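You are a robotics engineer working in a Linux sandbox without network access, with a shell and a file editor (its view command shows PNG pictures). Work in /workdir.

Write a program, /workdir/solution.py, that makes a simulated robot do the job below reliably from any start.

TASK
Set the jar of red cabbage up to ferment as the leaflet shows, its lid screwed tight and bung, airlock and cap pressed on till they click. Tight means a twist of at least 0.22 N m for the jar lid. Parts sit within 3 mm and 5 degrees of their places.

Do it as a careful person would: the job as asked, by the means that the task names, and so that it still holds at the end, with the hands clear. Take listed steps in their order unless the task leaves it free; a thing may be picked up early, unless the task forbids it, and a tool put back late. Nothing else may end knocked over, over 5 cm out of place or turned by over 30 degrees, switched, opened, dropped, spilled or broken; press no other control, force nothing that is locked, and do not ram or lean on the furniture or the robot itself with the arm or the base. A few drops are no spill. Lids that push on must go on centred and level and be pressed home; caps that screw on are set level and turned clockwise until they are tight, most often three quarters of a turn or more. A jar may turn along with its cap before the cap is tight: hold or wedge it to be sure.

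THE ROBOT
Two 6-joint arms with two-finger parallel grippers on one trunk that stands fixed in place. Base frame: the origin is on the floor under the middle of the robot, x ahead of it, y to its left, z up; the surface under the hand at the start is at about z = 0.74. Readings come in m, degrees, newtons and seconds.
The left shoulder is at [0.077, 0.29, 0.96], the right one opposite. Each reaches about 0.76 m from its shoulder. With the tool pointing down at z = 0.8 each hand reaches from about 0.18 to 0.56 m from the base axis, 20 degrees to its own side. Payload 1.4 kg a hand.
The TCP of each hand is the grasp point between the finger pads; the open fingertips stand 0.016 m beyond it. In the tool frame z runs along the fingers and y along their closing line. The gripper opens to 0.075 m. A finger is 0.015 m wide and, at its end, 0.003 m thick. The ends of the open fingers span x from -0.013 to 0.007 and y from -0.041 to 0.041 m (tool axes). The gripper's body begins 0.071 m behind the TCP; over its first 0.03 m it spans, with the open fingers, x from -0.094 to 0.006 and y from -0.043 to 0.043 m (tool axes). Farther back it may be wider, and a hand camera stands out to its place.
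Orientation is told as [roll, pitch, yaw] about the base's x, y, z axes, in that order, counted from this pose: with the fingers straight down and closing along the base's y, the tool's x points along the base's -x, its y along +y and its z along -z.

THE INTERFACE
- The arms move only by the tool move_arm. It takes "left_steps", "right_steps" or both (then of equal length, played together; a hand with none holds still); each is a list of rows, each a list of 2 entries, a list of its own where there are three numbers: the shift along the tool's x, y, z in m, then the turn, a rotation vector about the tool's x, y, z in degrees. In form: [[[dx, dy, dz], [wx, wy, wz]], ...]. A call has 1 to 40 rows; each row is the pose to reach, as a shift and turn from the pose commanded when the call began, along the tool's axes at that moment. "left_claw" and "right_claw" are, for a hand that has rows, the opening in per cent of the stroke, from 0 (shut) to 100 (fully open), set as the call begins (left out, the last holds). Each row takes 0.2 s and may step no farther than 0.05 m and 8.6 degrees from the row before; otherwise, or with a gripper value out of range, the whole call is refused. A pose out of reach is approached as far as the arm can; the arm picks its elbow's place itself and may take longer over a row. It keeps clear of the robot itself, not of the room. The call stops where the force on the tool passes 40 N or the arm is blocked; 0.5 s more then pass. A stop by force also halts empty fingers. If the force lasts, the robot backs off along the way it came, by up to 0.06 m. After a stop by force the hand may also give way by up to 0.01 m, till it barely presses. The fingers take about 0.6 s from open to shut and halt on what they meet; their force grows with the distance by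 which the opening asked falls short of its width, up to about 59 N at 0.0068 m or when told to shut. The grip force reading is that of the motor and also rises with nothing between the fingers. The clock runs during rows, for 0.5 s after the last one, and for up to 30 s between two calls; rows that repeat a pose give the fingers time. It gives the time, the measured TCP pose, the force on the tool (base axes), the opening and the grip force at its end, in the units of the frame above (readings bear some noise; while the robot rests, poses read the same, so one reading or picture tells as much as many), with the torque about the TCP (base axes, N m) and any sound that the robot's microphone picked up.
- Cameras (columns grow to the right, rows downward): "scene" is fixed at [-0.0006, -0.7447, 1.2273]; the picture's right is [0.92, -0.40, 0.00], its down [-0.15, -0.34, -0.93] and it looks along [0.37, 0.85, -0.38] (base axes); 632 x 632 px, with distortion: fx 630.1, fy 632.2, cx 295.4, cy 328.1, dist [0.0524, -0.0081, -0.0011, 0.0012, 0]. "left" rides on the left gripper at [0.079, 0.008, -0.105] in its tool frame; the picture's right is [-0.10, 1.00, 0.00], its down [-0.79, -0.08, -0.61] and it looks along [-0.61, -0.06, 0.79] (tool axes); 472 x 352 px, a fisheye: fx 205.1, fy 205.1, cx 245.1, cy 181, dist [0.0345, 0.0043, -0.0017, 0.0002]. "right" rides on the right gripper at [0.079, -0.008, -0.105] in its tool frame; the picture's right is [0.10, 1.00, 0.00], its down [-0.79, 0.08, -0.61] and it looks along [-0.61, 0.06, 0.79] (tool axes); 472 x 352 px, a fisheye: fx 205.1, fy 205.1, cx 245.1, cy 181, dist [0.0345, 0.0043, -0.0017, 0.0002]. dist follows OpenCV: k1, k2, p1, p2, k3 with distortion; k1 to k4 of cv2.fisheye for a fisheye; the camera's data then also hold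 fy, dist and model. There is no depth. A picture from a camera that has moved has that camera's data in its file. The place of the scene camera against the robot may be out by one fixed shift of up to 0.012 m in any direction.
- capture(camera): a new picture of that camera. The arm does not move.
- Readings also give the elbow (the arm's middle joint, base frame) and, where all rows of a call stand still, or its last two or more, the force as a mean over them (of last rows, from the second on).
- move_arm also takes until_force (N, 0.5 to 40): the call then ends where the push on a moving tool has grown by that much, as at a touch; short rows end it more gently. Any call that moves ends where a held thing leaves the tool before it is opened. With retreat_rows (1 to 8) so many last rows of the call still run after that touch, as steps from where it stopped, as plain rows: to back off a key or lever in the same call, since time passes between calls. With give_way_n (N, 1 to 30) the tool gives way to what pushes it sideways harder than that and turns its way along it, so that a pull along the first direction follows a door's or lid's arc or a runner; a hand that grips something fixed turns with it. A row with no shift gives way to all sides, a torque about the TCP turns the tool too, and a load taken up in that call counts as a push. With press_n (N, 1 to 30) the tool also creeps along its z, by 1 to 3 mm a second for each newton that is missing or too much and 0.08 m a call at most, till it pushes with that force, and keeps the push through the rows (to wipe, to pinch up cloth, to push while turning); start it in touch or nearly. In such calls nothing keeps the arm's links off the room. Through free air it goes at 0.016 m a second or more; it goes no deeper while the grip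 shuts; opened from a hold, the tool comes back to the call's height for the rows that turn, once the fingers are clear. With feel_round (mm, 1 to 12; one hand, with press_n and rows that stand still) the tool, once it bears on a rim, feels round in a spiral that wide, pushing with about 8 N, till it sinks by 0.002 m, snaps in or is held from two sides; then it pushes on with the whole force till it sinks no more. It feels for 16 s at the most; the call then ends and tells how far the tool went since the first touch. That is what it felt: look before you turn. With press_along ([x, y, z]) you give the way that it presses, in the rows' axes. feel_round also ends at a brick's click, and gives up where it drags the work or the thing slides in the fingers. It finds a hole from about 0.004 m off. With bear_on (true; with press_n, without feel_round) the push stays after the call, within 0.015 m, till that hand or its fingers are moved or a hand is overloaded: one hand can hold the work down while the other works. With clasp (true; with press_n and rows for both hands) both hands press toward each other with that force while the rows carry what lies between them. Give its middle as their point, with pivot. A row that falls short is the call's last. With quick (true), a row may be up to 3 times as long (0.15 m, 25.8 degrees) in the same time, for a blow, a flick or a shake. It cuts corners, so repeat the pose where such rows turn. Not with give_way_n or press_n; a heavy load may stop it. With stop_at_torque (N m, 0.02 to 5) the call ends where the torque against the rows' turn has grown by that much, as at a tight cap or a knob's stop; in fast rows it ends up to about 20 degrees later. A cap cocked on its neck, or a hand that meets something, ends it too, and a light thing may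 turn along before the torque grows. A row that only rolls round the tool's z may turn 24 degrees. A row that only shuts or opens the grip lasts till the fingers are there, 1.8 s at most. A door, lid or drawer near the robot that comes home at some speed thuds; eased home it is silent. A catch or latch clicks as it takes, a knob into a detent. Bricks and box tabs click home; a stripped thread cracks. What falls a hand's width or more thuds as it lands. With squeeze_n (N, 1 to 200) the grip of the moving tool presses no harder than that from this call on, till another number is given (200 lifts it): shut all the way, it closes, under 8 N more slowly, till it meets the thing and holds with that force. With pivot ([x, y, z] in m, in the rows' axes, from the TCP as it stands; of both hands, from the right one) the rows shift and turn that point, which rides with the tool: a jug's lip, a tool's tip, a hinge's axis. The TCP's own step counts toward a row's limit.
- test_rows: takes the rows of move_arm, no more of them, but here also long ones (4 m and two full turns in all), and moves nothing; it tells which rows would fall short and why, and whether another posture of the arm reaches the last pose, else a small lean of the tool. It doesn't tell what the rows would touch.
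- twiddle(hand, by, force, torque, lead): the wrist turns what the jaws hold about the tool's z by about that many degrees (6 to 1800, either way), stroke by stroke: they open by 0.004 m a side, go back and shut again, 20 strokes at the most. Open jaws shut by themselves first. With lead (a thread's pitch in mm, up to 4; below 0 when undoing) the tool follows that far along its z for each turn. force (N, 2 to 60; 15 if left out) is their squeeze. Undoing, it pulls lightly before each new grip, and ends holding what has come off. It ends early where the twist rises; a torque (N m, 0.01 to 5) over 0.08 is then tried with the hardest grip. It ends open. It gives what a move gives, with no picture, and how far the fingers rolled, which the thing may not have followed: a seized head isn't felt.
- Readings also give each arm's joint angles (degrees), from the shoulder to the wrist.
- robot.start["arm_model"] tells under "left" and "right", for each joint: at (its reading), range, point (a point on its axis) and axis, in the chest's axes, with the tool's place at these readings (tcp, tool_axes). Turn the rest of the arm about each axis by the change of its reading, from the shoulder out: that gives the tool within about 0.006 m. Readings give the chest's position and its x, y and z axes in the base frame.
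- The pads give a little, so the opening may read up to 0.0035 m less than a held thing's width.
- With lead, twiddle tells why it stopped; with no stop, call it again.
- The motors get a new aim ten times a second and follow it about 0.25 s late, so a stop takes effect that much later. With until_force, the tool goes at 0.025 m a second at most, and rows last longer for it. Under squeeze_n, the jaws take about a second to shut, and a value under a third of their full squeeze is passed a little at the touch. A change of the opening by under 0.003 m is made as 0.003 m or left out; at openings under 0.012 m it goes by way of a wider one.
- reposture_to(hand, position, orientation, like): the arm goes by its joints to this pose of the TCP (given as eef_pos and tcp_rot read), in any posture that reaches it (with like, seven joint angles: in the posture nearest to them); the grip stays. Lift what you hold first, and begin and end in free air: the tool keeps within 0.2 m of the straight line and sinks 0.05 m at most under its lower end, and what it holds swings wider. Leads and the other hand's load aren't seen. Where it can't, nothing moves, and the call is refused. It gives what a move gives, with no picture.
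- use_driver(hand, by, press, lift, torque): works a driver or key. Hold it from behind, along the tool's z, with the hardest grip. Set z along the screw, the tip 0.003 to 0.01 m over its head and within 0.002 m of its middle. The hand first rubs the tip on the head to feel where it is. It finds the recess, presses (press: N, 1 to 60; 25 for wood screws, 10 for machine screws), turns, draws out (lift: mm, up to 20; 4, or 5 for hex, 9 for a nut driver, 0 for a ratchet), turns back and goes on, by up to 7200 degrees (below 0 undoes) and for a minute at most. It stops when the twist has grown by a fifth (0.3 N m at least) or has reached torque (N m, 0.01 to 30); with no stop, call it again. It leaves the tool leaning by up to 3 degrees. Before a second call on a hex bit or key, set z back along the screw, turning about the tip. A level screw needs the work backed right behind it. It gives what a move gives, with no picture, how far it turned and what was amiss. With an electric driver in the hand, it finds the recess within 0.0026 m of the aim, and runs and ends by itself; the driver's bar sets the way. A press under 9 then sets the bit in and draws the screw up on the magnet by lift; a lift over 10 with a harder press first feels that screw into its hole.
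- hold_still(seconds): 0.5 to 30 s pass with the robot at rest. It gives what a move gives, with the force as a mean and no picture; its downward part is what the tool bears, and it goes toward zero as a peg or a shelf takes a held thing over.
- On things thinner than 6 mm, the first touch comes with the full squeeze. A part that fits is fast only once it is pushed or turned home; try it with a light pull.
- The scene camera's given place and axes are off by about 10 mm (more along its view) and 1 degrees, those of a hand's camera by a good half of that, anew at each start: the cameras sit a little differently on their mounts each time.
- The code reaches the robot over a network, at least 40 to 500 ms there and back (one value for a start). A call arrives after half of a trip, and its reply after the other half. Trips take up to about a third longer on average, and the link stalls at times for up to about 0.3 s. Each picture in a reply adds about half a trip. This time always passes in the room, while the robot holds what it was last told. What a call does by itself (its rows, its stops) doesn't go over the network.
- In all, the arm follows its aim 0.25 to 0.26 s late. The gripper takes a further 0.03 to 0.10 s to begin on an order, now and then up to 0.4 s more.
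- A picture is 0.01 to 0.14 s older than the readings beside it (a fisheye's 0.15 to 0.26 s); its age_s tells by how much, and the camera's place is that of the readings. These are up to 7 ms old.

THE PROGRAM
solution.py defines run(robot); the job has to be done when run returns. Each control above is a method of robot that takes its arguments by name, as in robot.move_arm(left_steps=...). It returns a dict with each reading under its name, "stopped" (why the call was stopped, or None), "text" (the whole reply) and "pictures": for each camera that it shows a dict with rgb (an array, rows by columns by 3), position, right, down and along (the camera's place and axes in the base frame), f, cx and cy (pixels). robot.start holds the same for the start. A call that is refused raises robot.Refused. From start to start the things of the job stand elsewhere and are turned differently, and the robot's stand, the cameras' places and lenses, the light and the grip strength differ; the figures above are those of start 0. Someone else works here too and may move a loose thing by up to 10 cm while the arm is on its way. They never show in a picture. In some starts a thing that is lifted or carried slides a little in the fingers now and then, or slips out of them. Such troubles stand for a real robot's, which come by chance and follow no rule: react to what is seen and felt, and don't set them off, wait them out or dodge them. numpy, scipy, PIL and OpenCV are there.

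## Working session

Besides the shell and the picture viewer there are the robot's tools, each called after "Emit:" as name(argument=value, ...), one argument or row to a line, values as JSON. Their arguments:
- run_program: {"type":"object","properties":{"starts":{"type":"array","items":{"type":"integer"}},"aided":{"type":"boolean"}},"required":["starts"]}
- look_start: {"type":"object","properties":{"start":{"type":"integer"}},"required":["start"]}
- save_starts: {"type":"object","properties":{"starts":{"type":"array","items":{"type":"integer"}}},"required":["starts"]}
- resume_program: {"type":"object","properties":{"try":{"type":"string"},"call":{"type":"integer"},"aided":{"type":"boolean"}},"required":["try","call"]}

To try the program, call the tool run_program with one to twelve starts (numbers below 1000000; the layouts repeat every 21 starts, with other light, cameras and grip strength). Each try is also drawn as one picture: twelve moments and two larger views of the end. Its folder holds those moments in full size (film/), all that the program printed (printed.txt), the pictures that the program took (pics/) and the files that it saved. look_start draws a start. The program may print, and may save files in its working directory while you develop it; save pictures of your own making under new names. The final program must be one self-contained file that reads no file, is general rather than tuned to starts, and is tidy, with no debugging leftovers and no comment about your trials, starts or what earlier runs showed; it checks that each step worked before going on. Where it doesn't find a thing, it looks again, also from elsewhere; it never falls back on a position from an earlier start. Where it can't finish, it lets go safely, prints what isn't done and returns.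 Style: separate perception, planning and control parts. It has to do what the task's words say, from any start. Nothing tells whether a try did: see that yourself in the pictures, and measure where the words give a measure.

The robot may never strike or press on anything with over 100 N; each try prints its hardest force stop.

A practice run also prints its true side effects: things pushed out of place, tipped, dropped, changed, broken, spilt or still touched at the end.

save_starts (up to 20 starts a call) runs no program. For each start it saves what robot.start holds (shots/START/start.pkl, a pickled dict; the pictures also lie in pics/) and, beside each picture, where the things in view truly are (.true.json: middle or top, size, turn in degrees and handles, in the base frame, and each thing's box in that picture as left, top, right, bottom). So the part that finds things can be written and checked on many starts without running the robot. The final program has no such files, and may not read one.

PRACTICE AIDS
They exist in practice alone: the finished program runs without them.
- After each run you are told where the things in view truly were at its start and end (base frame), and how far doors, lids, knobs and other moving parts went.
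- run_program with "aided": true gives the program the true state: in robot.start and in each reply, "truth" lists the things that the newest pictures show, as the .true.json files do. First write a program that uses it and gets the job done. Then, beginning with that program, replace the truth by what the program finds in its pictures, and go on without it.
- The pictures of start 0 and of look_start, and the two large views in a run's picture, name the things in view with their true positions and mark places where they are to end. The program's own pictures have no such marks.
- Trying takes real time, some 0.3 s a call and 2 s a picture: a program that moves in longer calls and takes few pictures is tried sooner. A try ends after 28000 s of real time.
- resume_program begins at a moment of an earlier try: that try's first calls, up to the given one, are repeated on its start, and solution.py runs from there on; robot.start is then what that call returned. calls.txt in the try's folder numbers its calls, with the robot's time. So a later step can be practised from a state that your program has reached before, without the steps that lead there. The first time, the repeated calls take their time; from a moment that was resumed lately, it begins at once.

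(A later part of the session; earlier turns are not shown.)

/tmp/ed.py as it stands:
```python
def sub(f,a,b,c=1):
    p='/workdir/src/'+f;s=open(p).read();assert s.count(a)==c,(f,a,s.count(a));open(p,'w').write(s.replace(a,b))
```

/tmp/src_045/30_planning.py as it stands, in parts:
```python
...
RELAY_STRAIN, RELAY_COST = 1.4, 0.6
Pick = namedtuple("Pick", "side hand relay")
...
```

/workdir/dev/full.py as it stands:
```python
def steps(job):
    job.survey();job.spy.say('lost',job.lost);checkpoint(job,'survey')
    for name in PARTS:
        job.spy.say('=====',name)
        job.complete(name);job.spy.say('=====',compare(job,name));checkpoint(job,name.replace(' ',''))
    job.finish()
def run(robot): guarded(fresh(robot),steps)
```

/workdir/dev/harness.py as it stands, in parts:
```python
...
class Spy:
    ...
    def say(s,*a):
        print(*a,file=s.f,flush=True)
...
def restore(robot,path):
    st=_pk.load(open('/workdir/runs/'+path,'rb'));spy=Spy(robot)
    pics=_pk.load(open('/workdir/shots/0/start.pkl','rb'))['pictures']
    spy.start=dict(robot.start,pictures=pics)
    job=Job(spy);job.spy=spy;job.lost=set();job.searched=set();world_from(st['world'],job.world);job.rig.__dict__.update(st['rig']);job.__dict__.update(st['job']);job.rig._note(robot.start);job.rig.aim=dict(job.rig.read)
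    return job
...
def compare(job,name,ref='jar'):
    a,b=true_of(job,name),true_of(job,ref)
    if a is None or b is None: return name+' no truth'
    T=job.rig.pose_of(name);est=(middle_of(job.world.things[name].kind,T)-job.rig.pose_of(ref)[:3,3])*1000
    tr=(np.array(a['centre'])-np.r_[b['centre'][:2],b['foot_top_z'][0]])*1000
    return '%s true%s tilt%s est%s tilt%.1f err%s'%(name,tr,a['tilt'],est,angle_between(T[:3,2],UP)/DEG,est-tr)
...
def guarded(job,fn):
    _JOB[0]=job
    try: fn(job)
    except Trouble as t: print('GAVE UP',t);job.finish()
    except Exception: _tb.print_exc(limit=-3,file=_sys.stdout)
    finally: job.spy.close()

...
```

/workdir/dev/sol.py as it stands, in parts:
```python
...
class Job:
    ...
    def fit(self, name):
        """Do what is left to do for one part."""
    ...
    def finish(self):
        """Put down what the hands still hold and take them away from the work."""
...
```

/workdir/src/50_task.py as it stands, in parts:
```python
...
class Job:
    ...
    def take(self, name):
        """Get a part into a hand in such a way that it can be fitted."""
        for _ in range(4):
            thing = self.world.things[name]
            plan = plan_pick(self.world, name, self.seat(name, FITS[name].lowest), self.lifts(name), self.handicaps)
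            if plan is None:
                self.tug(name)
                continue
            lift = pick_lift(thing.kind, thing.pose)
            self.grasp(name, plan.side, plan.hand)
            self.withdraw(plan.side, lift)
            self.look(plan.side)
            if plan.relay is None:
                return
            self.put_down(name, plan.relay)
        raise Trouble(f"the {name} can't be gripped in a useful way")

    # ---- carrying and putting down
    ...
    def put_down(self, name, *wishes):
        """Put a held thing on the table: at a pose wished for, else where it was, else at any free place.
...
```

```bash
cd /workdir && cat src/30_planning.py
```

```text
# =============================================================================
# Planning: clearances, grasps and paths
# =============================================================================

# Spheres in the tool (x, y, z, radius) that cover a finger, with y counted from its pad, and the hand.
FINGER_SPHERES = MM * np.array([
    (4, 1.5, 13, 3), (-3, 1.5, 13, 3), (3, 2.5, 3, 4), (-12, 2, 3, 4), (2, 4, -10, 5), (-10, 3, -10, 5),
    (-22, 2, -10, 5), (0, 7, -24, 8), (-15, 5, -24, 8), (-32, 3, -24, 8), (-3, 11, -40, 13),
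    (-22, 8, -40, 12), (-42, 7, -38, 12), (-60, 7, -42, 12), (-80, 3, -48, 11), (-4, 13, -54, 16),
    (-30, 12, -55, 16), (-55, 11, -57, 15), (-80, 9, -59, 15)])
HAND_SPHERES = MM * np.array(
    [(x, y, -76, 22) for x in (-10, -44, -78) for y in (-28, 0, 28)]
    + [(-44, 0, z, 38) for z in (-105, -140, -175)]
    + [(88, -8, -117, 25), (88, 8, -117, 25), (55, 0, -125, 15), (20, 0, -125, 15)])
LINK_RADII = MM * np.array([50, 50, 55, 55, 50, 50, 50, 50, 45, 45])

BEAM = (np.array([-0.10, -0.485, 0.83]), np.array([0.17, 0.485, 0.91]))
NECK_RADIUS, JAR_HEIGHT = 0.043, 0.15
WIDE_BERTH, NARROW_BERTH = 0.02, 0.008

# The point of the tool that is put on a thing's axis, and the end of the shut fingers.
GRASP_POINT, FINGERTIP = np.array([0.001, 0.0, 0.008]), np.array([0.001, 0.0, 0.016])

# How a thing is gripped: height of the grasp, width there, squeeze (N).
Grip = namedtuple("Grip", "height width squeeze")
GRIPS = {
    "grid": Grip(0.036, 0.011, 25), "weight": Grip(0.0135, 0.054, 30),
    "lid": Grip(0.029, 0.046, 40), "bung": Grip(0.0275, 0.028, 25),
    "airlock": Grip(0.055, 0.034, 25), "float": Grip(0.035, 0.022, 15),
    "cap": Grip(0.0135, 0.042, 20),
}
RELEASE_PLAY, KNOB_OPENING = 0.003, 0.062

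# How a thing is tugged. Some are pinched: at a height on the axis, where they have a width.
PINCHES = {"bung": (0.024, 0.028), "airlock": (0.009, 0.008), "float": (0.028, 0.022), "cap": (0.011, 0.042)}
# On others the shut fingers bear down, with a corner in the hole or their flat side on the stem:
# how far their end then lies beyond the axis, and how far the hand is best rolled.
HOOKS = {"weight": (0.003, 55 * DEG), "lid": (0.003, 55 * DEG), "grid": (0.012, 90 * DEG)}
HOOK_GAP = 0.005

HEADINGS = np.arange(-180, 180, 10) * DEG
TILTS = np.arange(-140, 141, 5) * DEG
ROLLS = np.array([0, -10, 10, -18, 18, -24, 24, -28, 28, -32, 32]) * DEG
TILT_STRAINS = 0.25 * np.minimum(np.abs(TILTS), 1.2) ** 2
RELAY_STRAIN, RELAY_COST = 1.4, 0.6

Pick = namedtuple("Pick", "side hand relay")
Tug = namedtuple("Tug", "side hand opening twist")
Stroke = namedtuple("Stroke", "side tilt first last")


def open_width(kind, T):
    return GRIPS[kind].width + 2 * (0.005 if is_lying(T) else 0.008)


def hand_on(kind, heading, tilt):
    """Pose of the tool, in a thing's own axes, that grips it with this heading and tilt."""
    R = hand_rotation(heading, tilt)
    return pose(R, UP * GRIPS[kind].height - R @ GRASP_POINT)


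def robot_spheres(world, side, q, opening, load=np.zeros((0, 4))):
    """Centres and radii of spheres that cover an arm, its hand and what that holds."""
    finger = FINGER_SPHERES + [0, opening / 2, 0, 0]
    spheres = np.vstack([finger, finger * [1, -1, 1, 1], HAND_SPHERES, load])
    tool = world.tool(side, q)
    hand = spheres[:, :3] @ np.swapaxes(tool[..., :3, :3], -1, -2) + tool[..., None, :3, 3]
    _, points, axes = arm_chain(side, q + world.joint_errors(side, q))
    _, shoulder, elbow, wrist, palm, _ = np.moveaxis(points + world.errors[side][10:13], -2, 0)
    links = ([shoulder + share * (elbow - shoulder) for share in (0.5, 0.75, 1)]
             + [elbow + share * (wrist - elbow) for share in (0.25, 0.5, 0.75, 1)]
             + [(wrist + palm) / 2, palm, palm + 0.062 * axes[..., 4, :]])
    return np.concatenate([hand, np.stack(links, -2)], -2), np.r_[spheres[:, 3], LINK_RADII]


def load_spheres(kind, T):
    """Small spheres on the rims of a thing at pose T."""
    points = np.vstack([rim_points(radius, z, 10)[0] for radius, bottom, top in SHAPES[kind] for z in (bottom, top)])
    return np.c_[carry(T, points), np.full(len(points), 1 * MM)]


def ring_distance(points, inner, outer, bottom, top):
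    radius = np.hypot(points[..., 0], points[..., 1])
    across = np.maximum(inner - radius, radius - outer)
    along = np.maximum(bottom - points[..., 2], points[..., 2] - top)
    return np.hypot(np.maximum(across, 0), np.maximum(along, 0)) + np.minimum(np.maximum(across, along), 0)


def solid_rings(kind):
    if kind == "jar":
        return [(NECK_RADIUS, radius_of("jar"), 0.0, JAR_HEIGHT), (-1, NECK_RADIUS, 0.0, height_of("cabbage"))]
    if kind == "stand":
        return [(-1, 0.042, 0.0, height_of("stand"))]
    return [(-1, radius, bottom, top) for radius, bottom, top in SHAPES[kind]]


class Room:
    """What one arm has to keep clear of. moved gives things other poses; None takes them away."""

    def __init__(self, world, side, opening, q=None, moved=None, laden=True):
        self.world, self.side, self.opening, self.margin = world, side, opening, 0.0
        poses = {name: thing.pose for name, thing in world.things.items() if thing.holder is None}
        poses.update(moved or {})
        self.solids = [(inverse(T), solid_rings(world.things[name].kind))
                       for name, T in poses.items() if T is not None]
        self.load = np.vstack([np.zeros((0, 4))] + [load_spheres(thing.kind, thing.pose)
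                              for thing in world.things.values() if laden and thing.holder == side])
        other = other_side(side)
        self.other_arm = robot_spheres(world, other, PARKED[other] if q is None else q[other], STROKE)

    def solid_gaps(self, points):
        """The distance of each point from the nearest thing that stands on the table."""
        gaps = [np.full(points.shape[:-1], 1.0)]
        for back, rings in self.solids:
            local = carry(back, points)
            gaps += [ring_distance(local, *ring) for ring in rings]
        if self.world.leaflet is not None:
            x, y, z = np.moveaxis(carry(inverse(self.world.leaflet), points), -1, 0)
            gaps.append(np.max([(LEAFLET_LEAN * z - x) / np.hypot(1, LEAFLET_LEAN), x - 0.2,
                                np.abs(y) - LEAFLET_WIDTH / 2, z - LEAFLET_HEIGHT], 0) - 0.012)
        return np.min(gaps, 0)

    def clearance(self, q):
        """The least gap between the arm and the room for each row of joint readings."""
        centres, radii = robot_spheres(self.world, self.side, np.atleast_2d(q), self.opening, self.load)
        gaps = [centres[..., 2] - TABLE_Z, length(centres - np.clip(centres, *BEAM)), self.solid_gaps(centres)]
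        gaps += [ring_distance(centres - base, -1, 0.06, -0.07, 0.03) for base in ARM_BASE.values()]
        gap = (np.min(gaps, 0) - radii).min(-1)
        others, other_radii = self.other_arm
        near = length(centres - others.mean(0)).min(-1) < 0.45
        apart = length(centres[near][:, ::2, None] - others[::2]) - radii[::2, None] - other_radii[::2]
        gap[near] = np.minimum(gap[near], apart.min((1, 2), initial=1) - 0.03)
        return gap - self.margin

    def strain(self, T, lifts=(0.0,)):
        """How awkward each tool pose is, also when raised by each lift; infinite if it can't be had."""
        flat = T.reshape(-1, 4, 4)
        cost = np.zeros(len(flat))
        for lift in lifts:
            rows = np.flatnonzero(np.isfinite(cost))
            q = self.world.joints_for(self.side, shifted(flat[rows], lift * UP))
            slack, gap = joint_room(q), np.zeros(len(rows))
            if (slack > 0).any():
                gap[slack > 0] = self.clearance(q[slack > 0])
            slack, spare = np.maximum(slack, 0) / DEG, np.maximum(gap, 0) / MM
            each = (np.exp(-slack / 5) + 1.5 * np.exp(-slack / 1.5) + np.exp(-spare / 2)
                    + 0.15 * q[:, 4] ** 2 + 0.04 * q[:, 5] ** 2)
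            cost[rows] = np.where(gap > 0, np.maximum(cost[rows], each), np.inf)
        return cost.reshape(T.shape[:-2])


def grasp_options(kind, T):
    """Tool poses that grip a thing at T, one row for each of the TILTS.

    One that is upside down is taken close over the table. A lying one may also be taken from somewhat aside,
    with less depth to stay clear of the table.
    """
    if not is_lying(T):
        lower = 0 if is_upright(T) else GRIPS[kind].height - height_of(kind) + 0.0135
        return T @ shifted(hand_on(kind, HEADINGS, TILTS[:, None]), -lower * UP)
    rolls = np.r_[ROLLS, ROLLS]
    headings = heading_of(T[2, :2]) + rolls + np.repeat([0, np.pi], len(ROLLS))
    short = max(0.014 - radius_of(kind), 0) + 0.007 * np.abs(rolls)
    return T @ hand_on(kind, headings, TILTS[:, None]) @ pose(p=np.outer(-short, UP))


def pick_lift(kind, T):
    """How far over its grasp the hand stops to look at a thing."""
    return 0.035 + (height_of(kind) - GRIPS[kind].height if is_upright(T) else radius_of(kind))


def pick_strains(world, side, name, T):
    """For each of the TILTS, the easiest way to pick a thing from T or put it there, and its strain."""
    kind = world.things[name].kind
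    options = grasp_options(kind, T)
    lift = pick_lift(kind, T)
    room = Room(world, side, open_width(kind, T), moved={name: T}, laden=False)
    strain = room.strain(options, (0, lift / 3, lift)) + 4 * options[..., 2, 1] ** 2
    able = np.isfinite(strain)
    centres, radii = robot_spheres(world, side, world.joints_for(side, options[able]), room.opening)
    gaps = Room(world, side, room.opening, moved={name: None}).solid_gaps(centres) - radii
    strain[able] += np.exp(-gaps.min(-1) / (7 * MM))
    best = strain.argmin(1)
    return options[np.arange(len(best)), best], strain.min(1)


def place_strains(world, side, name, seat, lifts):
    """For each of the TILTS, the strain of bringing a thing to its seat with the best heading."""
    kind = world.things[name].kind
    room = Room(world, side, GRIPS[kind].width + 2 * RELEASE_PLAY, moved={name: None}, laden=False)
    return room.strain(grasp_options(kind, seat), lifts).min(1) + TILT_STRAINS


def plan_pick(world, name, seat, lifts, handicaps):
    """How to pick a thing up so that it can go to its seat, if need be by way of a place on the table.

    handicaps holds an added strain for each arm that has proved awkward for this.
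    """
    here = world.things[name].pose
    picks = {side: pick_strains(world, side, name, here) for side in SIDES}
    places = {side: place_strains(world, side, name, seat, lifts) + handicaps[side] for side in SIDES}
    best, plan = np.inf, None
    for side, (hands, strain) in picks.items():
        total = strain + places[side] + handicaps[side]
        if total.min() < best:
            best, plan = total.min(), Pick(side, hands[total.argmin()], None)
    if best < RELAY_STRAIN or not any(np.isfinite(strain).any() for _, strain in picks.values()):
        return plan
    for spot in relay_spots(world, name, here):
        there = {side: pick_strains(world, side, name, spot)[1] for side in SIDES}
        onward = min((there[side] + places[side]).min() for side in SIDES)
        for side, (hands, strain) in picks.items():
            first = strain + there[side] + TILT_STRAINS + handicaps[side]
            if 0.3 * first.min() + onward + RELAY_COST < best:
                best, plan = 0.3 * first.min() + onward + RELAY_COST, Pick(side, hands[first.argmin()], spot)
    return plan


def free_places(world, name):
    """Places where a thing can be put down for a while, the roomiest first.

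    Only what lies between the things as they first stood is sure to be table top.
    """
    cells = np.dstack([MAP_X, MAP_Y])
    inside = -(cells @ world.table_borders[:, :2].T + world.table_borders[:, 2]).max(-1)
    room = np.minimum(inside + 0.015, elbow_room(world, name, cells))
    room[(MAP_X < 0.24) | (MAP_X > 0.56) | (np.abs(MAP_Y) > 0.4)] = 0
    places = []
    while len(places) < 10 and room.max() > 0.015:
        places.append(cells[np.unravel_index(room.argmax(), room.shape)])
        room[length(cells - places[-1]) < 0.07] = 0
    return places


def relay_spots(world, name, T):
    """Poses at free places for a thing that now rests at T. One that is upside down is let fall onto its side."""
    steepest = (20 if name in SLENDER else 9) * DEG
    turns, lean = ((-0.7, 0, 0.7), 0.0) if is_lying(T) else ((-2, 2, np.pi), -steepest)
    for place in free_places(world, name):
        if is_upright(T):
            yield standing(place)
        else:
            for base, turn in product(ARM_BASE.values(), turns):
                yield lying(world.things[name].kind, place, heading_of(place - base[:2]) + turn, lean)


def tug_holds(world, side, name):
    """Tool poses that hook a thing or pinch it, not always squarely; their opening and strains."""
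    kind, T = world.things[name].kind, world.things[name].pose
    away = outward(side, T)
    turns = (-45, -30, -18, -10, 0, 10, 18, 30, 45)
    turn, tilt, roll = (values.ravel() * DEG for values in np.meshgrid(turns, range(15, 76, 2), range(-110, 111, 10)))
    R = hand_rotation(heading_of(away) + turn, tilt) @ rot_z(roll)
    if kind in PINCHES:
        height, width = PINCHES[kind]
        hands, opening = pose(R, carry(T, UP * height) - R @ GRASP_POINT), width + 0.032
        strain = 3 * (R[:, :, 1] @ T[:3, 2]) ** 2
    else:
        beyond, best_roll = HOOKS[kind]
        hands, opening = pose(R, T[:3, 3] + (height_of(kind) + HOOK_GAP) * UP + beyond * away - R @ FINGERTIP), 0.0
        strain = tilt ** 2 + (np.abs(roll) - best_roll) ** 2
    strain += Room(world, side, opening).strain(hands, (0, 0.015, 0.04))
    easiest = [index for index in strain.argsort()[:100] if np.isfinite(strain[index])]
    return hands[easiest], opening, strain[easiest]


def plan_tug(world, name):
    """How the fingertips can pull a thing over the table, and turn a lying one, so that it is easier to grip."""
    thing = world.things[name]
    body = load_spheres(thing.kind, thing.pose)[:, :3]
    best, plan = np.inf, None
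    for side in SIDES:
        hands, opening, strain = tug_holds(world, side, name)
        room = Room(world, side, opening, moved={name: None})
        least_gap = min(room.solid_gaps(body).min() - 3 * MM, 0.008)
        directions = rot_z(np.arange(-75, 76, 25) * DEG) @ -outward(side, thing.pose) if len(hands) else ()
        turns = (-0.7, 0, 0.7) if is_lying(thing.pose) else (0,)
        for direction, distance, turn in product(directions, (0.03, 0.06, 0.09), turns):
            twist = np.r_[distance * direction, turn * UP]
            paths = np.array([nudged(hands, share * twist) for share in (0.25, 0.5, 0.75, 1)])
            strains = strain + room.strain(paths).max(0)
            hand, moves = hands[strains.argmin()], paths[:, strains.argmin()] @ inverse(hands[strains.argmin()])
            if np.isfinite(strains.min()) and all(room.solid_gaps(carry(T, body)).min() > least_gap for T in moves):
                end = moves[-1] @ thing.pose
                grip = min(pick_strains(world, arm, name, end)[1].min() for arm in SIDES)
                cost = strains.min() + min(grip, 5) + 15 * min(length(end[:3, 3] - ARM_BASE[arm]) for arm in SIDES)
                if cost < best:
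                    best, plan = cost, Tug(side, hand, opening, twist)
    return plan


def plan_place(room, in_hand, seat, lifts):
    """The easiest tool pose that puts a held thing on its seat, turned any way about its axis."""
    spins = np.arange(-180, 180, 2 if is_lying(seat) else 5) * DEG
    options = seat @ pose(rot_z(spins)) @ inverse(in_hand)
    strain = room.strain(options, lifts) + 3 * np.abs(options[:, 2, 1])
    return options[strain.argmin()] if np.isfinite(strain.min()) else None


def plan_put_down(room, name, spots):
    """The first of the spots that a held thing can be put on, and the tool pose at which it meets the table there.

    If the hand has no room to put it down square on any of them, it comes down a little askew.
    """
    thing = room.world.things[name]
    spots = [spot for spot in spots if room.solid_gaps(load_spheres(thing.kind, spot)[:, :3]).min() > 2 * MM]
    for askew, spot in product(np.array([0, 4, -4, 9, -9, 15, -15]) * DEG, spots):
        turn = pose(rot_y(askew), GRASP_POINT - rot_y(askew) @ GRASP_POINT)
        if (hand := plan_place(room, turn @ thing.pose, spot, (0.004, 0.04))) is not None:
            square, touching = (load_spheres(thing.kind, T)[:, 2].min() for T in (spot, hand @ thing.pose))
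            return spot, shifted(hand, max(square - touching, 0) * UP)
    return None


def plan_press(world, name):
    """The arm and the tool pose that grip a fitted part as steeply as can be, to press on it hard."""
    options = [(strain + 3 * tilt ** 2, side, hand) for side in SIDES
               for tilt, hand, strain in zip(TILTS, *pick_strains(world, side, name, world.things[name].pose))]
    cost, side, hand = min(options, key=lambda option: option[0])
    return Pick(side, hand, None) if np.isfinite(cost) else None


def plan_stroke(world, lid):
    """A long, easy clockwise stroke on the knob of the lid at this pose, from a first to a last heading."""
    best, plan = 0.0, None
    tilts = np.arange(0, 66, 5) * DEG
    for side in SIDES:
        headings = heading_of(outward(side, lid)) + np.arange(-90, 91, 5) * DEG
        room = Room(world, side, KNOB_OPENING, moved={"lid": lid})
        for tilt, row in zip(tilts, room.strain(lid @ hand_on("lid", headings, tilts[:, None]), (0, 0.016))):
            for count in range(4, 26):
                worst = np.lib.stride_tricks.sliding_window_view(row, count + 1).max(1)
                merit = count / (1 + worst.min() + tilt ** 2) ** 2
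                if merit > best:
                    best, plan = merit, Stroke(side, tilt, headings[worst.argmin() + count], headings[worst.argmin()])
    return plan


def plan_view(room, point, across, below):
    """A tool pose from which the hand's camera sees a point from close by, at right angles to across.

    The picture is also to show the jar's near side, down to so far below the point.
    """
    distance, heading, dip, bearing = np.meshgrid((0.17, 0.21, 0.26, 0.32, 0.4), HEADINGS,
                                                  np.array([5, 20, 35]) * DEG, np.array([10, 22, 34]) * DEG)
    sight = hand_rotation(heading, np.pi / 2 - dip)[..., 2]
    R = hand_rotation(heading, np.pi / 2 - dip - bearing)
    options = pose(R, point - distance[..., None] * sight - R @ room.world.mounts[room.side][:3, 3])
    lowest_dip = np.arctan2(distance * np.sin(dip) + below, distance * np.cos(dip) - radius_of("jar"))
    room.margin = 0.03
    cost = (room.strain(options) + 6 * distance + 2 * (dip - 20 * DEG) ** 2 + 2 * np.cos(heading - across) ** 2
            + (lowest_dip - dip - bearing > 6 * DEG))
    return options.reshape(-1, 4, 4)[cost.argmin()] if np.isfinite(cost.min()) else None


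def plan_close_view(world, point, heading):
    """The arm and the tool pose that show a point on the table from close by, looking about along a heading."""
    turn, dip, bearing = np.meshgrid(np.arange(-40, 41, 10) * DEG, np.array([25, 35, 45, 55]) * DEG,
                                     np.array([0, 10, 20]) * DEG)
    sight = hand_rotation(heading + turn, np.pi / 2 - dip)[..., 2]
    R = hand_rotation(heading + turn, np.pi / 2 - dip - bearing)
    best, plan = np.inf, None
    for side in (side for side in SIDES if world.held_by(side) is None):
        room = Room(world, side, STROKE)
        room.margin = 0.012
        options = pose(R, point - 0.17 * sight - R @ world.mounts[side][:3, 3])
        lines = point - sight[..., None, :] * np.arange(0.05, 0.17, 0.02)[:, None]
        hidden = room.solid_gaps(lines).min(-1) < 0.01
        cost = room.strain(options) + 4 * turn ** 2 + 2 * dip ** 2 + np.where(hidden, np.inf, 0)
        if cost.min() < best:
            best, plan = cost.min(), (side, options.reshape(-1, 4, 4)[cost.argmin()])
    return plan


def joint_line(start, goal, step):
    count = max(1, int(np.ceil(np.abs(goal - start).max() / step)))
    return start + np.outer(np.arange(1, count + 1) / count, goal - start)


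def plan_path(room, start, goal, berth):
    """Corners of a path in joint space, the goal included, that gives the room a berth; None if none is found."""
    ends = np.array([start, goal])
    end_gaps, end_tools = room.clearance(ends), room.world.tool(room.side, ends)

    def is_clear(a, b):
        q = joint_line(a, b, 1.5 * DEG)
        away = length(forward(room.side, q)[:, None, :3, 3] - forward(room.side, ends)[:, :3, 3])
        needed = np.minimum((end_gaps - 2 * MM + 0.15 * away).min(1), berth)
        return np.all(room.clearance(q) > needed)

    if is_clear(start, goal):
        return [goal]
    random = np.random.default_rng(0)
    raised = [room.world.joints_for(room.side, shifted(end_tools, UP * lift)) for lift in (0.03, 0.06, 0.12, 0.2)]
    for count, scatter in ((150, 0.15), (400, 0.4)):
        between = start + random.uniform(-0.1, 1.1, (count, 1)) * (goal - start)
        nodes = np.vstack(raised + [between + random.normal(0, scatter, (count, 6))])
        nodes = nodes[joint_room(nodes) > 0]
        nodes = np.vstack([ends, nodes[room.clearance(nodes) > berth]])
        costs = length((nodes[:, None] - nodes) * [1.5, 1.5, 1.2, 0.8, 0.6, 0.3]) + 0.1
        checked = set()
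        for _ in range(300):
            previous = dijkstra(costs, indices=1, return_predecessors=True)[1]
            if previous[0] < 0:
                break
            route = [0]
            while route[-1] != 1:
                route.append(previous[route[-1]])
            for a, b in set(zip(route, route[1:])) - checked:
                checked.add((a, b))
                if not is_clear(nodes[a], nodes[b]):
                    costs[a, b] = costs[b, a] = 0
            if all(costs[a, b] for a, b in zip(route, route[1:])):
                return list(nodes[route[1:]])
    return None
```

```bash
cd /workdir && python3 - <<'E'
import sys
sys.path.insert(0,'/tmp')
from ed import sub
sub('30_planning.py','''    handicaps holds an added strain for each arm that has proved awkward for this.
''','''    handicaps holds an added strain for each arm that has proved awkward for this, and for a further relay.
''')
sub('30_planning.py','''            if 0.3 * first.min() + onward + RELAY_COST < best:
                best, plan = 0.3 * first.min() + onward + RELAY_COST, Pick(side, hands[first.argmin()], spot)
''','''            total = 0.3 * first.min() + onward + RELAY_COST + handicaps["relay"]
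            if total < best:
                best, plan = total, Pick(side, hands[first.argmin()], spot)
''')
sub('50_task.py','''            self.put_down(name, plan.relay)
''','''            self.put_down(name, plan.relay)
            self.handicaps["relay"] += 1
''')
E
cat dev/res.py; cat dev/build.py; grep -n "checkpoint" runs/046_start1666/trace.txt
```

```text
def steps(job):
    for name in PARTS[PARTS.index(FROM):]:
        job.spy.say('=====',name)
        job.complete(name);job.spy.say('=====',compare(job,name));checkpoint(job,name.replace(' ',''))
    job.finish()
def run(robot): guarded(restore(robot,STATE),steps)
import glob,sys
def source(): return ''.join(open(f).read() for f in sorted(glob.glob('/workdir/src/*.py'))).rstrip()+'\n'
if __name__=='__main__':
    s=source()
    open('/workdir/dev/sol.py','w').write(s)
    if len(sys.argv)>1 and sys.argv[1]=='final': open('/workdir/solution.py','w').write(s)
    elif len(sys.argv)>1: open('/workdir/solution.py','w').write(s+'\n\n'+open('/workdir/dev/harness.py').read()+''.join(open(f).read() for f in sys.argv[2:]))
34:== checkpoint survey 31
130:== checkpoint grid 94
209:== checkpoint weight1 144
288:== checkpoint weight2 194
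466:== checkpoint lid 341
```

```bash
cd /workdir && cat > /tmp/cfg.py <<'E'
FROM='bung';STATE='/workdir/runs/046_start1666/state_lid.pkl'
E
python3 dev/build.py dev /tmp/cfg.py dev/res.py; grep -n "def restore" -A14 dev/harness.py; sed -n 338,345p runs/046_start1666/calls.txt
```

```text
35:def restore(robot,path):
36-    st=_pk.load(open('/workdir/runs/'+path,'rb'));spy=Spy(robot)
37-    pics=_pk.load(open('/workdir/shots/0/start.pkl','rb'))['pictures']
38-    spy.start=dict(robot.start,pictures=pics)
39-    job=Job(spy);job.spy=spy;job.lost=set();job.searched=set();world_from(st['world'],job.world);job.rig.__dict__.update(st['rig']);job.__dict__.update(st['job']);job.rig._note(robot.start);job.rig.aim=dict(job.rig.read)
40-    return job
41-def fresh(robot):
42-    spy=Spy(robot);job=Job(spy);job.spy=spy;return job
43-def true_of(job,name):
44-    if not job.spy.truth or name not in job.world.things: return None
45-    k=job.world.things[name].kind;m=middle_of(k,job.rig.pose_of(name))
46-    c=[x for x in job.spy.truth if _NM.get(x['name'])==k]
47-    return min(c,key=lambda x:np.linalg.norm(np.array(x['centre'])-m)) if c else None
48-def compare(job,name,ref='jar'):
49-    a,b=true_of(job,name),true_of(job,ref)
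338 504.8 s move_arm
339 510.9 s move_arm
340 511.0 s capture
341 511.2 s capture
342 517.6 s move_arm
343 522.0 s move_arm
344 522.2 s capture
345 523.8 s move_arm
```

```bash
cd /workdir && cat > /tmp/cfg.py <<'E'
FROM='bung';STATE='046_start1666/state_lid.pkl'
E
python3 dev/build.py dev /tmp/cfg.py dev/res.py
```

```text
(no output)
```

Emit:
resume_program(
  try="046_start1666",
  call=341,
  aided=true,
)

```text
start 1666: the program ran to its end; ended at 859 s after 246 calls; force stops 0; side effects: none; picture: runs/047_start1666/film.png
truly, at the start (base frame, m): pickling jar middle [0.569, 0.168, 0.815], turned 167.0 degrees; pressing grid middle [0.422, 0.224, 0.763], turned -47.0 degrees; pickle weight middle [0.518, 0.475, 0.748], turned 120.0 degrees; pickle weight middle [0.547, 0.368, 0.748], turned -157.0 degrees; airlock float middle [0.546, 0.009, 0.758], turned 175.0 degrees; jar lid middle [0.387, 0.069, 0.756], turned -12.0 degrees; rubber bung middle [0.336, -0.188, 0.755], turned 115.0 degrees; airlock middle [0.427, -0.212, 0.757], turned 23.0 degrees; airlock cap middle [0.416, -0.046, 0.748], turned 72.0 degrees; airlock stand middle [0.525, -0.18, 0.752], turned -90.0 degrees
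truly, at the end (base frame, m): pickling jar middle [0.57, 0.167, 0.815], turned 165.0 degrees; pressing grid middle [0.57, 0.167, 0.863], turned -54.0 degrees; pickle weight middle [0.57, 0.166, 0.852], turned 83.0 degrees; pickle weight middle [0.57, 0.167, 0.868], turned -178.0 degrees; airlock float middle [0.569, 0.166, 0.956], turned -170.0 degrees; jar lid middle [0.57, 0.167, 0.895], turned 1.0 degrees; rubber bung middle [0.57, 0.167, 0.912], turned 160.0 degrees; airlock middle [0.57, 0.167, 0.945], turned -138.0 degrees; airlock cap middle [0.57, 0.167, 0.98], turned 103.0 degrees
```

```bash
cd /workdir && grep -v "capture\|seen" runs/047_start1666/trace.txt | cut -c1-170 | head -40; grep "^--\|^!!\|^=====" runs/047_start1666/trace.txt
```

```text
===== bung
-- grasp bung left
#1 t518 move r n27 d[ 329.9  -37.6 -480.1]  -> p[ 228.8 -492.8 1062.3] F[ 0.4 -0.8  0.2] M[0.01, 0.02, 0.01] w75.1 g0  
#2 t522 move l n19 d[ 130.6 -432.5   89.2] {'left_claw': 58.67} -> p[ 326.2 -200.9  823.2] F[-0.2 -0.3  0.6] M[0.0, 0.01, 0.0] w43.9 g0  
#4 t524 move l n4 d[ 6.9 -1.  20.7]  -> p[ 328.9 -207.2  802.5] F[-0.7  0.6  0.2] M[0.02, 0.03, 0.0] w43.9 g0  
#6 t526 move l n4 d[ 6.5 -1.8 10.1]  -> p[ 326.6 -210.   790.3] F[0.  0.1 0.6] M[0.02, 0.03, -0.01] w43.9 g0  
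#7 t528 move l n3 d[0. 0. 0.] {'squeeze_n': 25, 'left_claw': 0.0} -> p[ 327.4 -210.   789.5] F[0.1 0.2 1.1] M[-0.04, -0.02, 0.01] w22.9 g21  
#8 t530 move l n6 d[-21.4  -0.6 -29.7]  -> p[ 327.7 -209.3  822.3] F[ 0.2  0.1 -1.4] M[0.0, -0.01, -0.02] w22.9 g21  
   held bung true[-235. -355.   47.] tilt1 est[-234.8 -363.2   50.7] tilt0.7 err[ 0.2 -8.2  3.7] inhand [ 1.9 -0.1  5.4] sd [1.2 0.2 1.9]
-- bring bung
#10 t534 move l n19 d[  94.6  336.9 -311.7]  -> p[ 498.1  181.9 1016.5] F[ 0.1  0.1 -0.3] M[0.01, -0.04, 0.0] w22.9 g20  
   held bung true[-75.  17. 250.] tilt1 est[-71.7  17.4 250.2] tilt1.3 err[3.3 0.4 0.2] inhand [ 2.2 -0.1  4.8] sd [1.  0.2 1.7]
#12 t537 move l n7 d[-35.2   4.7  75.5]  -> p[570.1 164.3 972.6] F[ 0.  -0.1 -0.1] M[0.0, 0.0, 0.01] w22.9 g20  
#13 t543 move r n27 d[235.5 572.6  12.8] {'right_claw': 100.0} -> p[522.8  44.1 985. ] F[-1.5 -0.4  0.1] M[0.05, 0.0, 0.01] w75.1 g0  
   held bung true[ -4.   0. 205.] tilt1 est[ -3.4   0.1 206.6] tilt0.8 err[0.6 0.1 1.6] inhand [ 3.7 -0.   2.4] sd [0.4 0.2 0.6]
-- enter bung
#16 t545 move l n4 d[ 7.6  0.9 15.4]  -> p[572.8 163.1 957.1] F[ 1.8 -0.2  0.4] M[-0.01, 0.04, -0.01] w26.8 g26  
#17 t546 move l n3 d[ 0.1  0.6 -0.2]  -> p[572.6 164.  956.6] F[-0.3 -0.1 -0.9] M[-0.02, 0.02, 0.03] w26.8 g26  
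#18 t548 move l n3 d[-0.3  0.2 -0.2]  -> p[573.  164.2 958.3] F[ 1.1 -0.3  0.2] M[0.0, -0.01, 0.0] w26.8 g27  
   held bung true[ -1.  -1. 191.] tilt0 est[ -0.7  -0.3 192. ] tilt0.2 err[0.3 0.7 1. ] inhand [4.  0.  2.1] sd [0.3 0.1 0.4]
#21 t549 move l n3 d[0.1 0.5 0.4]  -> p[572.8 165.3 957.8] F[ 2.1 -0.6  0.2] M[0.01, 0.02, 0.01] w26.8 g26  
#22 t550 move l n3 d[-0.1 -0.2  0.4]  -> p[572.8 165.3 957.8] F[ 1.7 -0.4  0.4] M[0.02, -0.01, -0.05] w26.8 g27  
#23 t552 move l n3 d[-0.1 -0.2  0.4]  -> p[572.8 164.1 958. ] F[-0.2  0.5 -0.2] M[-0.01, -0.01, 0.01] w26.8 g26  
#24 t553 move l n3 d[0.1 0.4 0.3]  -> p[573.3 163.9 958.4] F[-1.1  0.2 -0.4] M[-0.01, 0.0, 0.0] w26.8 g26  
#25 t554 move l n3 d[0.4 0.4 0.3]  -> p[573.8 165.1 958.7] F[-1.4 -0.  -0.1] M[0.01, 0.01, -0.02] w26.8 g27  
#26 t555 move l n3 d[ 0.6 -0.3  0.4]  -> p[573.6 165.7 957.4] F[-0.5  0.1 -0.3] M[-0.05, 0.02, 0.02] w26.8 g26  
#27 t557 move l n3 d[ 0.  -0.5  0. ]  -> p[573.5 165.2 957.7] F[-1.6  0.  -0.5] M[-0.03, 0.0, 0.0] w26.8 g26  
   held bung true[  0.   0. 191.] tilt0 est[ -0.1   0.5 191.9] tilt0.1 err[-0.1  0.5  0.9] inhand [4.2 0.1 2. ] sd [0.3 0.1 0.4]
#30 t559 move l n6 d[5.7 0.1 7.9]  -> p[573.  164.4 948.2] F[ 1.5 -0.4  0.3] M[0.03, 0.03, -0.03] w26.8 g26  
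   held bung true[  0.   0. 181.] tilt0 est[ -0.5   0.5 182.1] tilt0.1 err[-0.5  0.5  1.1] inhand [4.1 0.1 1.9] sd [0.3 0.1 0.4]
-- press_home bung
#33 t561 move l n3 d[0. 0. 0.] {'squeeze_n': 40, 'left_claw': 0.0} -> p[572.9 164.3 948. ] F[ 0.1  0.  -0.1] M[-0.04, 0.0, -0.03] w26.8 g34  
#34 t562 move l n3 d[ 4.  -0.3  0.8]  -> p[573.1 164.6 946.3] F[ 1.8 -0.4  0.1] M[-0.02, 0.01, 0.0] w26.8 g33  
#35 t564 move l n3 d[2.8 0.1 1.7]  -> p[573.2 164.  944.2] F[-0.6  0.1 -1.1] M[0.0, -0.02, 0.02] w26.8 g34  
#36 t565 move l n3 d[2.3 0.1 2. ]  -> p[572.9 163.9 941.2] F[ 3.1 -0.7  0.7] M[-0.02, -0.04, 0.01] w26.8 g34  
#37 t566 move l n3 d[2.  0.1 2.2]  -> p[572.7 163.8 940. ] F[ 0.9 -0.1  0.5] M[0.03, -0.03, 0.02] w26.8 g33  
#38 t567 move l n3 d[4.9 0.1 2. ]  -> p[572.8 164.4 939.1] F[ 1.  -0.3  5.4] M[0.05, 0.06, 0.0] w26.8 g33  
#39 t568 move l n3 d[5.8 0.1 0.5]  -> p[572.4 164.1 938.2] F[-0.8  0.6  5.5] M[-0.02, 0.04, 0.0] w26.8 g34  
#40 t570 move l n3 d[5.4 0.1 1.6]  -> p[572.2 164.6 937.6] F[-0.2 -0.2  8. ] M[0.03, 0.02, 0.0] w26.8 g34  
#41 t571 move l n3 d[6.5 0.1 0.8]  -> p[572.2 165.2 936.7] F[ 0.8 -0.3 11.2] M[0.03, 0.07, 0.0] w26.8 g33  
===== bung
-- grasp bung left
-- bring bung
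-- enter bung
-- press_home bung
===== bung true[  0.   0. 172.] tilt0 est[ -0.1   0.1 172. ] tilt0.0 err[-0.1  0.1  0. ]
===== airlock
-- grasp airlock right
-- bring airlock
-- has_moved jar
-- enter airlock
-- press_home airlock
-- press_again airlock
-- grasp airlock left
-- press_home airlock
===== airlock true[  0.   0. 205.] tilt0 est[  0.1   0.  205.3] tilt0.0 err[0.1 0.  0.3]
===== float
-- grasp float left
-- bring float
-- enter float
===== float true[ -1.  -1. 216.] tilt0 est[  0.1  -0.1 216.1] tilt0.0 err[1.1 0.9 0.1]
===== cap
-- grasp cap left
-- bring cap
-- enter cap
-- press_home cap
===== cap true[  0.   0. 240.] tilt0 est[  0.2  -0.1 240.1] tilt0.0 err[ 0.2 -0.1  0.1]
```

```bash
cd /workdir && cat > /tmp/t.py <<'E'
def steps(job):
    job.handicaps=Counter(left=0.7);job.rig.opening['left']=0.034
    job.fit('bung');job.spy.say('=====',compare(job,'bung'))
    job.finish()
def run(robot): guarded(restore(robot,'046_start1666/state_lid.pkl'),steps)
E
python3 dev/build.py dev /tmp/t.py
```

```text
(no output)
```

Emit:
resume_program(
  try="046_start1666",
  call=363,
  aided=true,
)

```text
start 1666: the program ran to its end; ended at 663 s after 67 calls; force stops 0; side effects: none; picture: runs/048_start1666/film.png
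truly, at the start (base frame, m): pickling jar middle [0.569, 0.168, 0.815], turned 167.0 degrees; pressing grid middle [0.422, 0.224, 0.763], turned -47.0 degrees; pickle weight middle [0.518, 0.475, 0.748], turned 120.0 degrees; pickle weight middle [0.547, 0.368, 0.748], turned -157.0 degrees; airlock float middle [0.546, 0.009, 0.758], turned 175.0 degrees; jar lid middle [0.387, 0.069, 0.756], turned -12.0 degrees; rubber bung middle [0.336, -0.188, 0.755], turned 115.0 degrees; airlock middle [0.427, -0.212, 0.757], turned 23.0 degrees; airlock cap middle [0.416, -0.046, 0.748], turned 72.0 degrees; airlock stand middle [0.525, -0.18, 0.752], turned -90.0 degrees
truly, at the end (base frame, m): pickling jar middle [0.57, 0.168, 0.815], turned 165.0 degrees; pressing grid middle [0.57, 0.168, 0.863], turned -53.0 degrees; pickle weight middle [0.57, 0.167, 0.852], turned 83.0 degrees; pickle weight middle [0.57, 0.167, 0.868], turned -178.0 degrees; airlock float middle [0.546, 0.009, 0.758], turned 175.0 degrees; jar lid middle [0.57, 0.168, 0.895], turned 1.0 degrees; rubber bung middle [0.57, 0.168, 0.912], turned 164.0 degrees; airlock middle [0.427, -0.212, 0.757], turned 23.0 degrees; airlock cap middle [0.416, -0.046, 0.748], turned 72.0 degrees
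```

```bash
cd /workdir && grep "^--\|^!!\|^=====\|held" runs/048_start1666/trace.txt | cut -c1-170
```

```text
-- grasp bung right
   held bung true[-233. -362.   50.] tilt0 est[-232.7 -364.8   49.9] tilt0.6 err[ 0.3 -2.8 -0.1] inhand [0.6 0.  8. ] sd [1.5 0.3 2.1]
-- put_down bung
   held bung true[-194. -288.   55.] tilt0 est[-194.2 -289.5   54.6] tilt0.6 err[-0.2 -1.5 -0.4] inhand [0.4 0.1 8.3] sd [1.4 0.3 2. ]
-- grasp bung left
   held bung true[-200. -290.   48.] tilt0 est[-200.4 -294.8   50.4] tilt0.6 err[-0.4 -4.8  2.4] inhand [ 1.7 -0.   7. ] sd [1.2 0.2 2. ]
-- bring bung
   held bung true[-70.  17. 250.] tilt1 est[-68.1  17.6 251.5] tilt0.9 err[1.9 0.6 1.5] inhand [2.  0.  6.6] sd [1.1 0.2 1.8]
   held bung true[ -3.  -1. 212.] tilt1 est[ -3.1  -0.5 212.3] tilt2.1 err[-0.1  0.5  0.3] inhand [ 3.1 -0.   5.3] sd [0.4 0.2 0.6]
-- enter bung
   held bung true[ -2.  -1. 190.] tilt2 est[ -1.3  -0.6 190.5] tilt0.5 err[0.7 0.4 0.5] inhand [ 3.  -0.   5.1] sd [0.3 0.2 0.4]
   held bung true[ -1.  -1. 189.] tilt2 est[ -0.8  -0.2 190.1] tilt0.4 err[0.2 0.8 1.1] inhand [ 3. -0.  5.] sd [0.3 0.1 0.4]
   held bung true[  0.  -1. 182.] tilt1 est[ -0.   -0.3 183. ] tilt0.4 err[-0.   0.7  1. ] inhand [ 2.8 -0.   5. ] sd [0.3 0.2 0.4]
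-- press_home bung
===== bung true[  0.   0. 172.] tilt0 est[ -0.1   0.  172. ] tilt0.0 err[-0.1  0.   0. ]
```

```bash
cd /workdir && python3 dev/build.py dev dev/full.py; df -h /workdir | tail -1
```

```text
/dev/vda        252G   20G   62G  25% /
```

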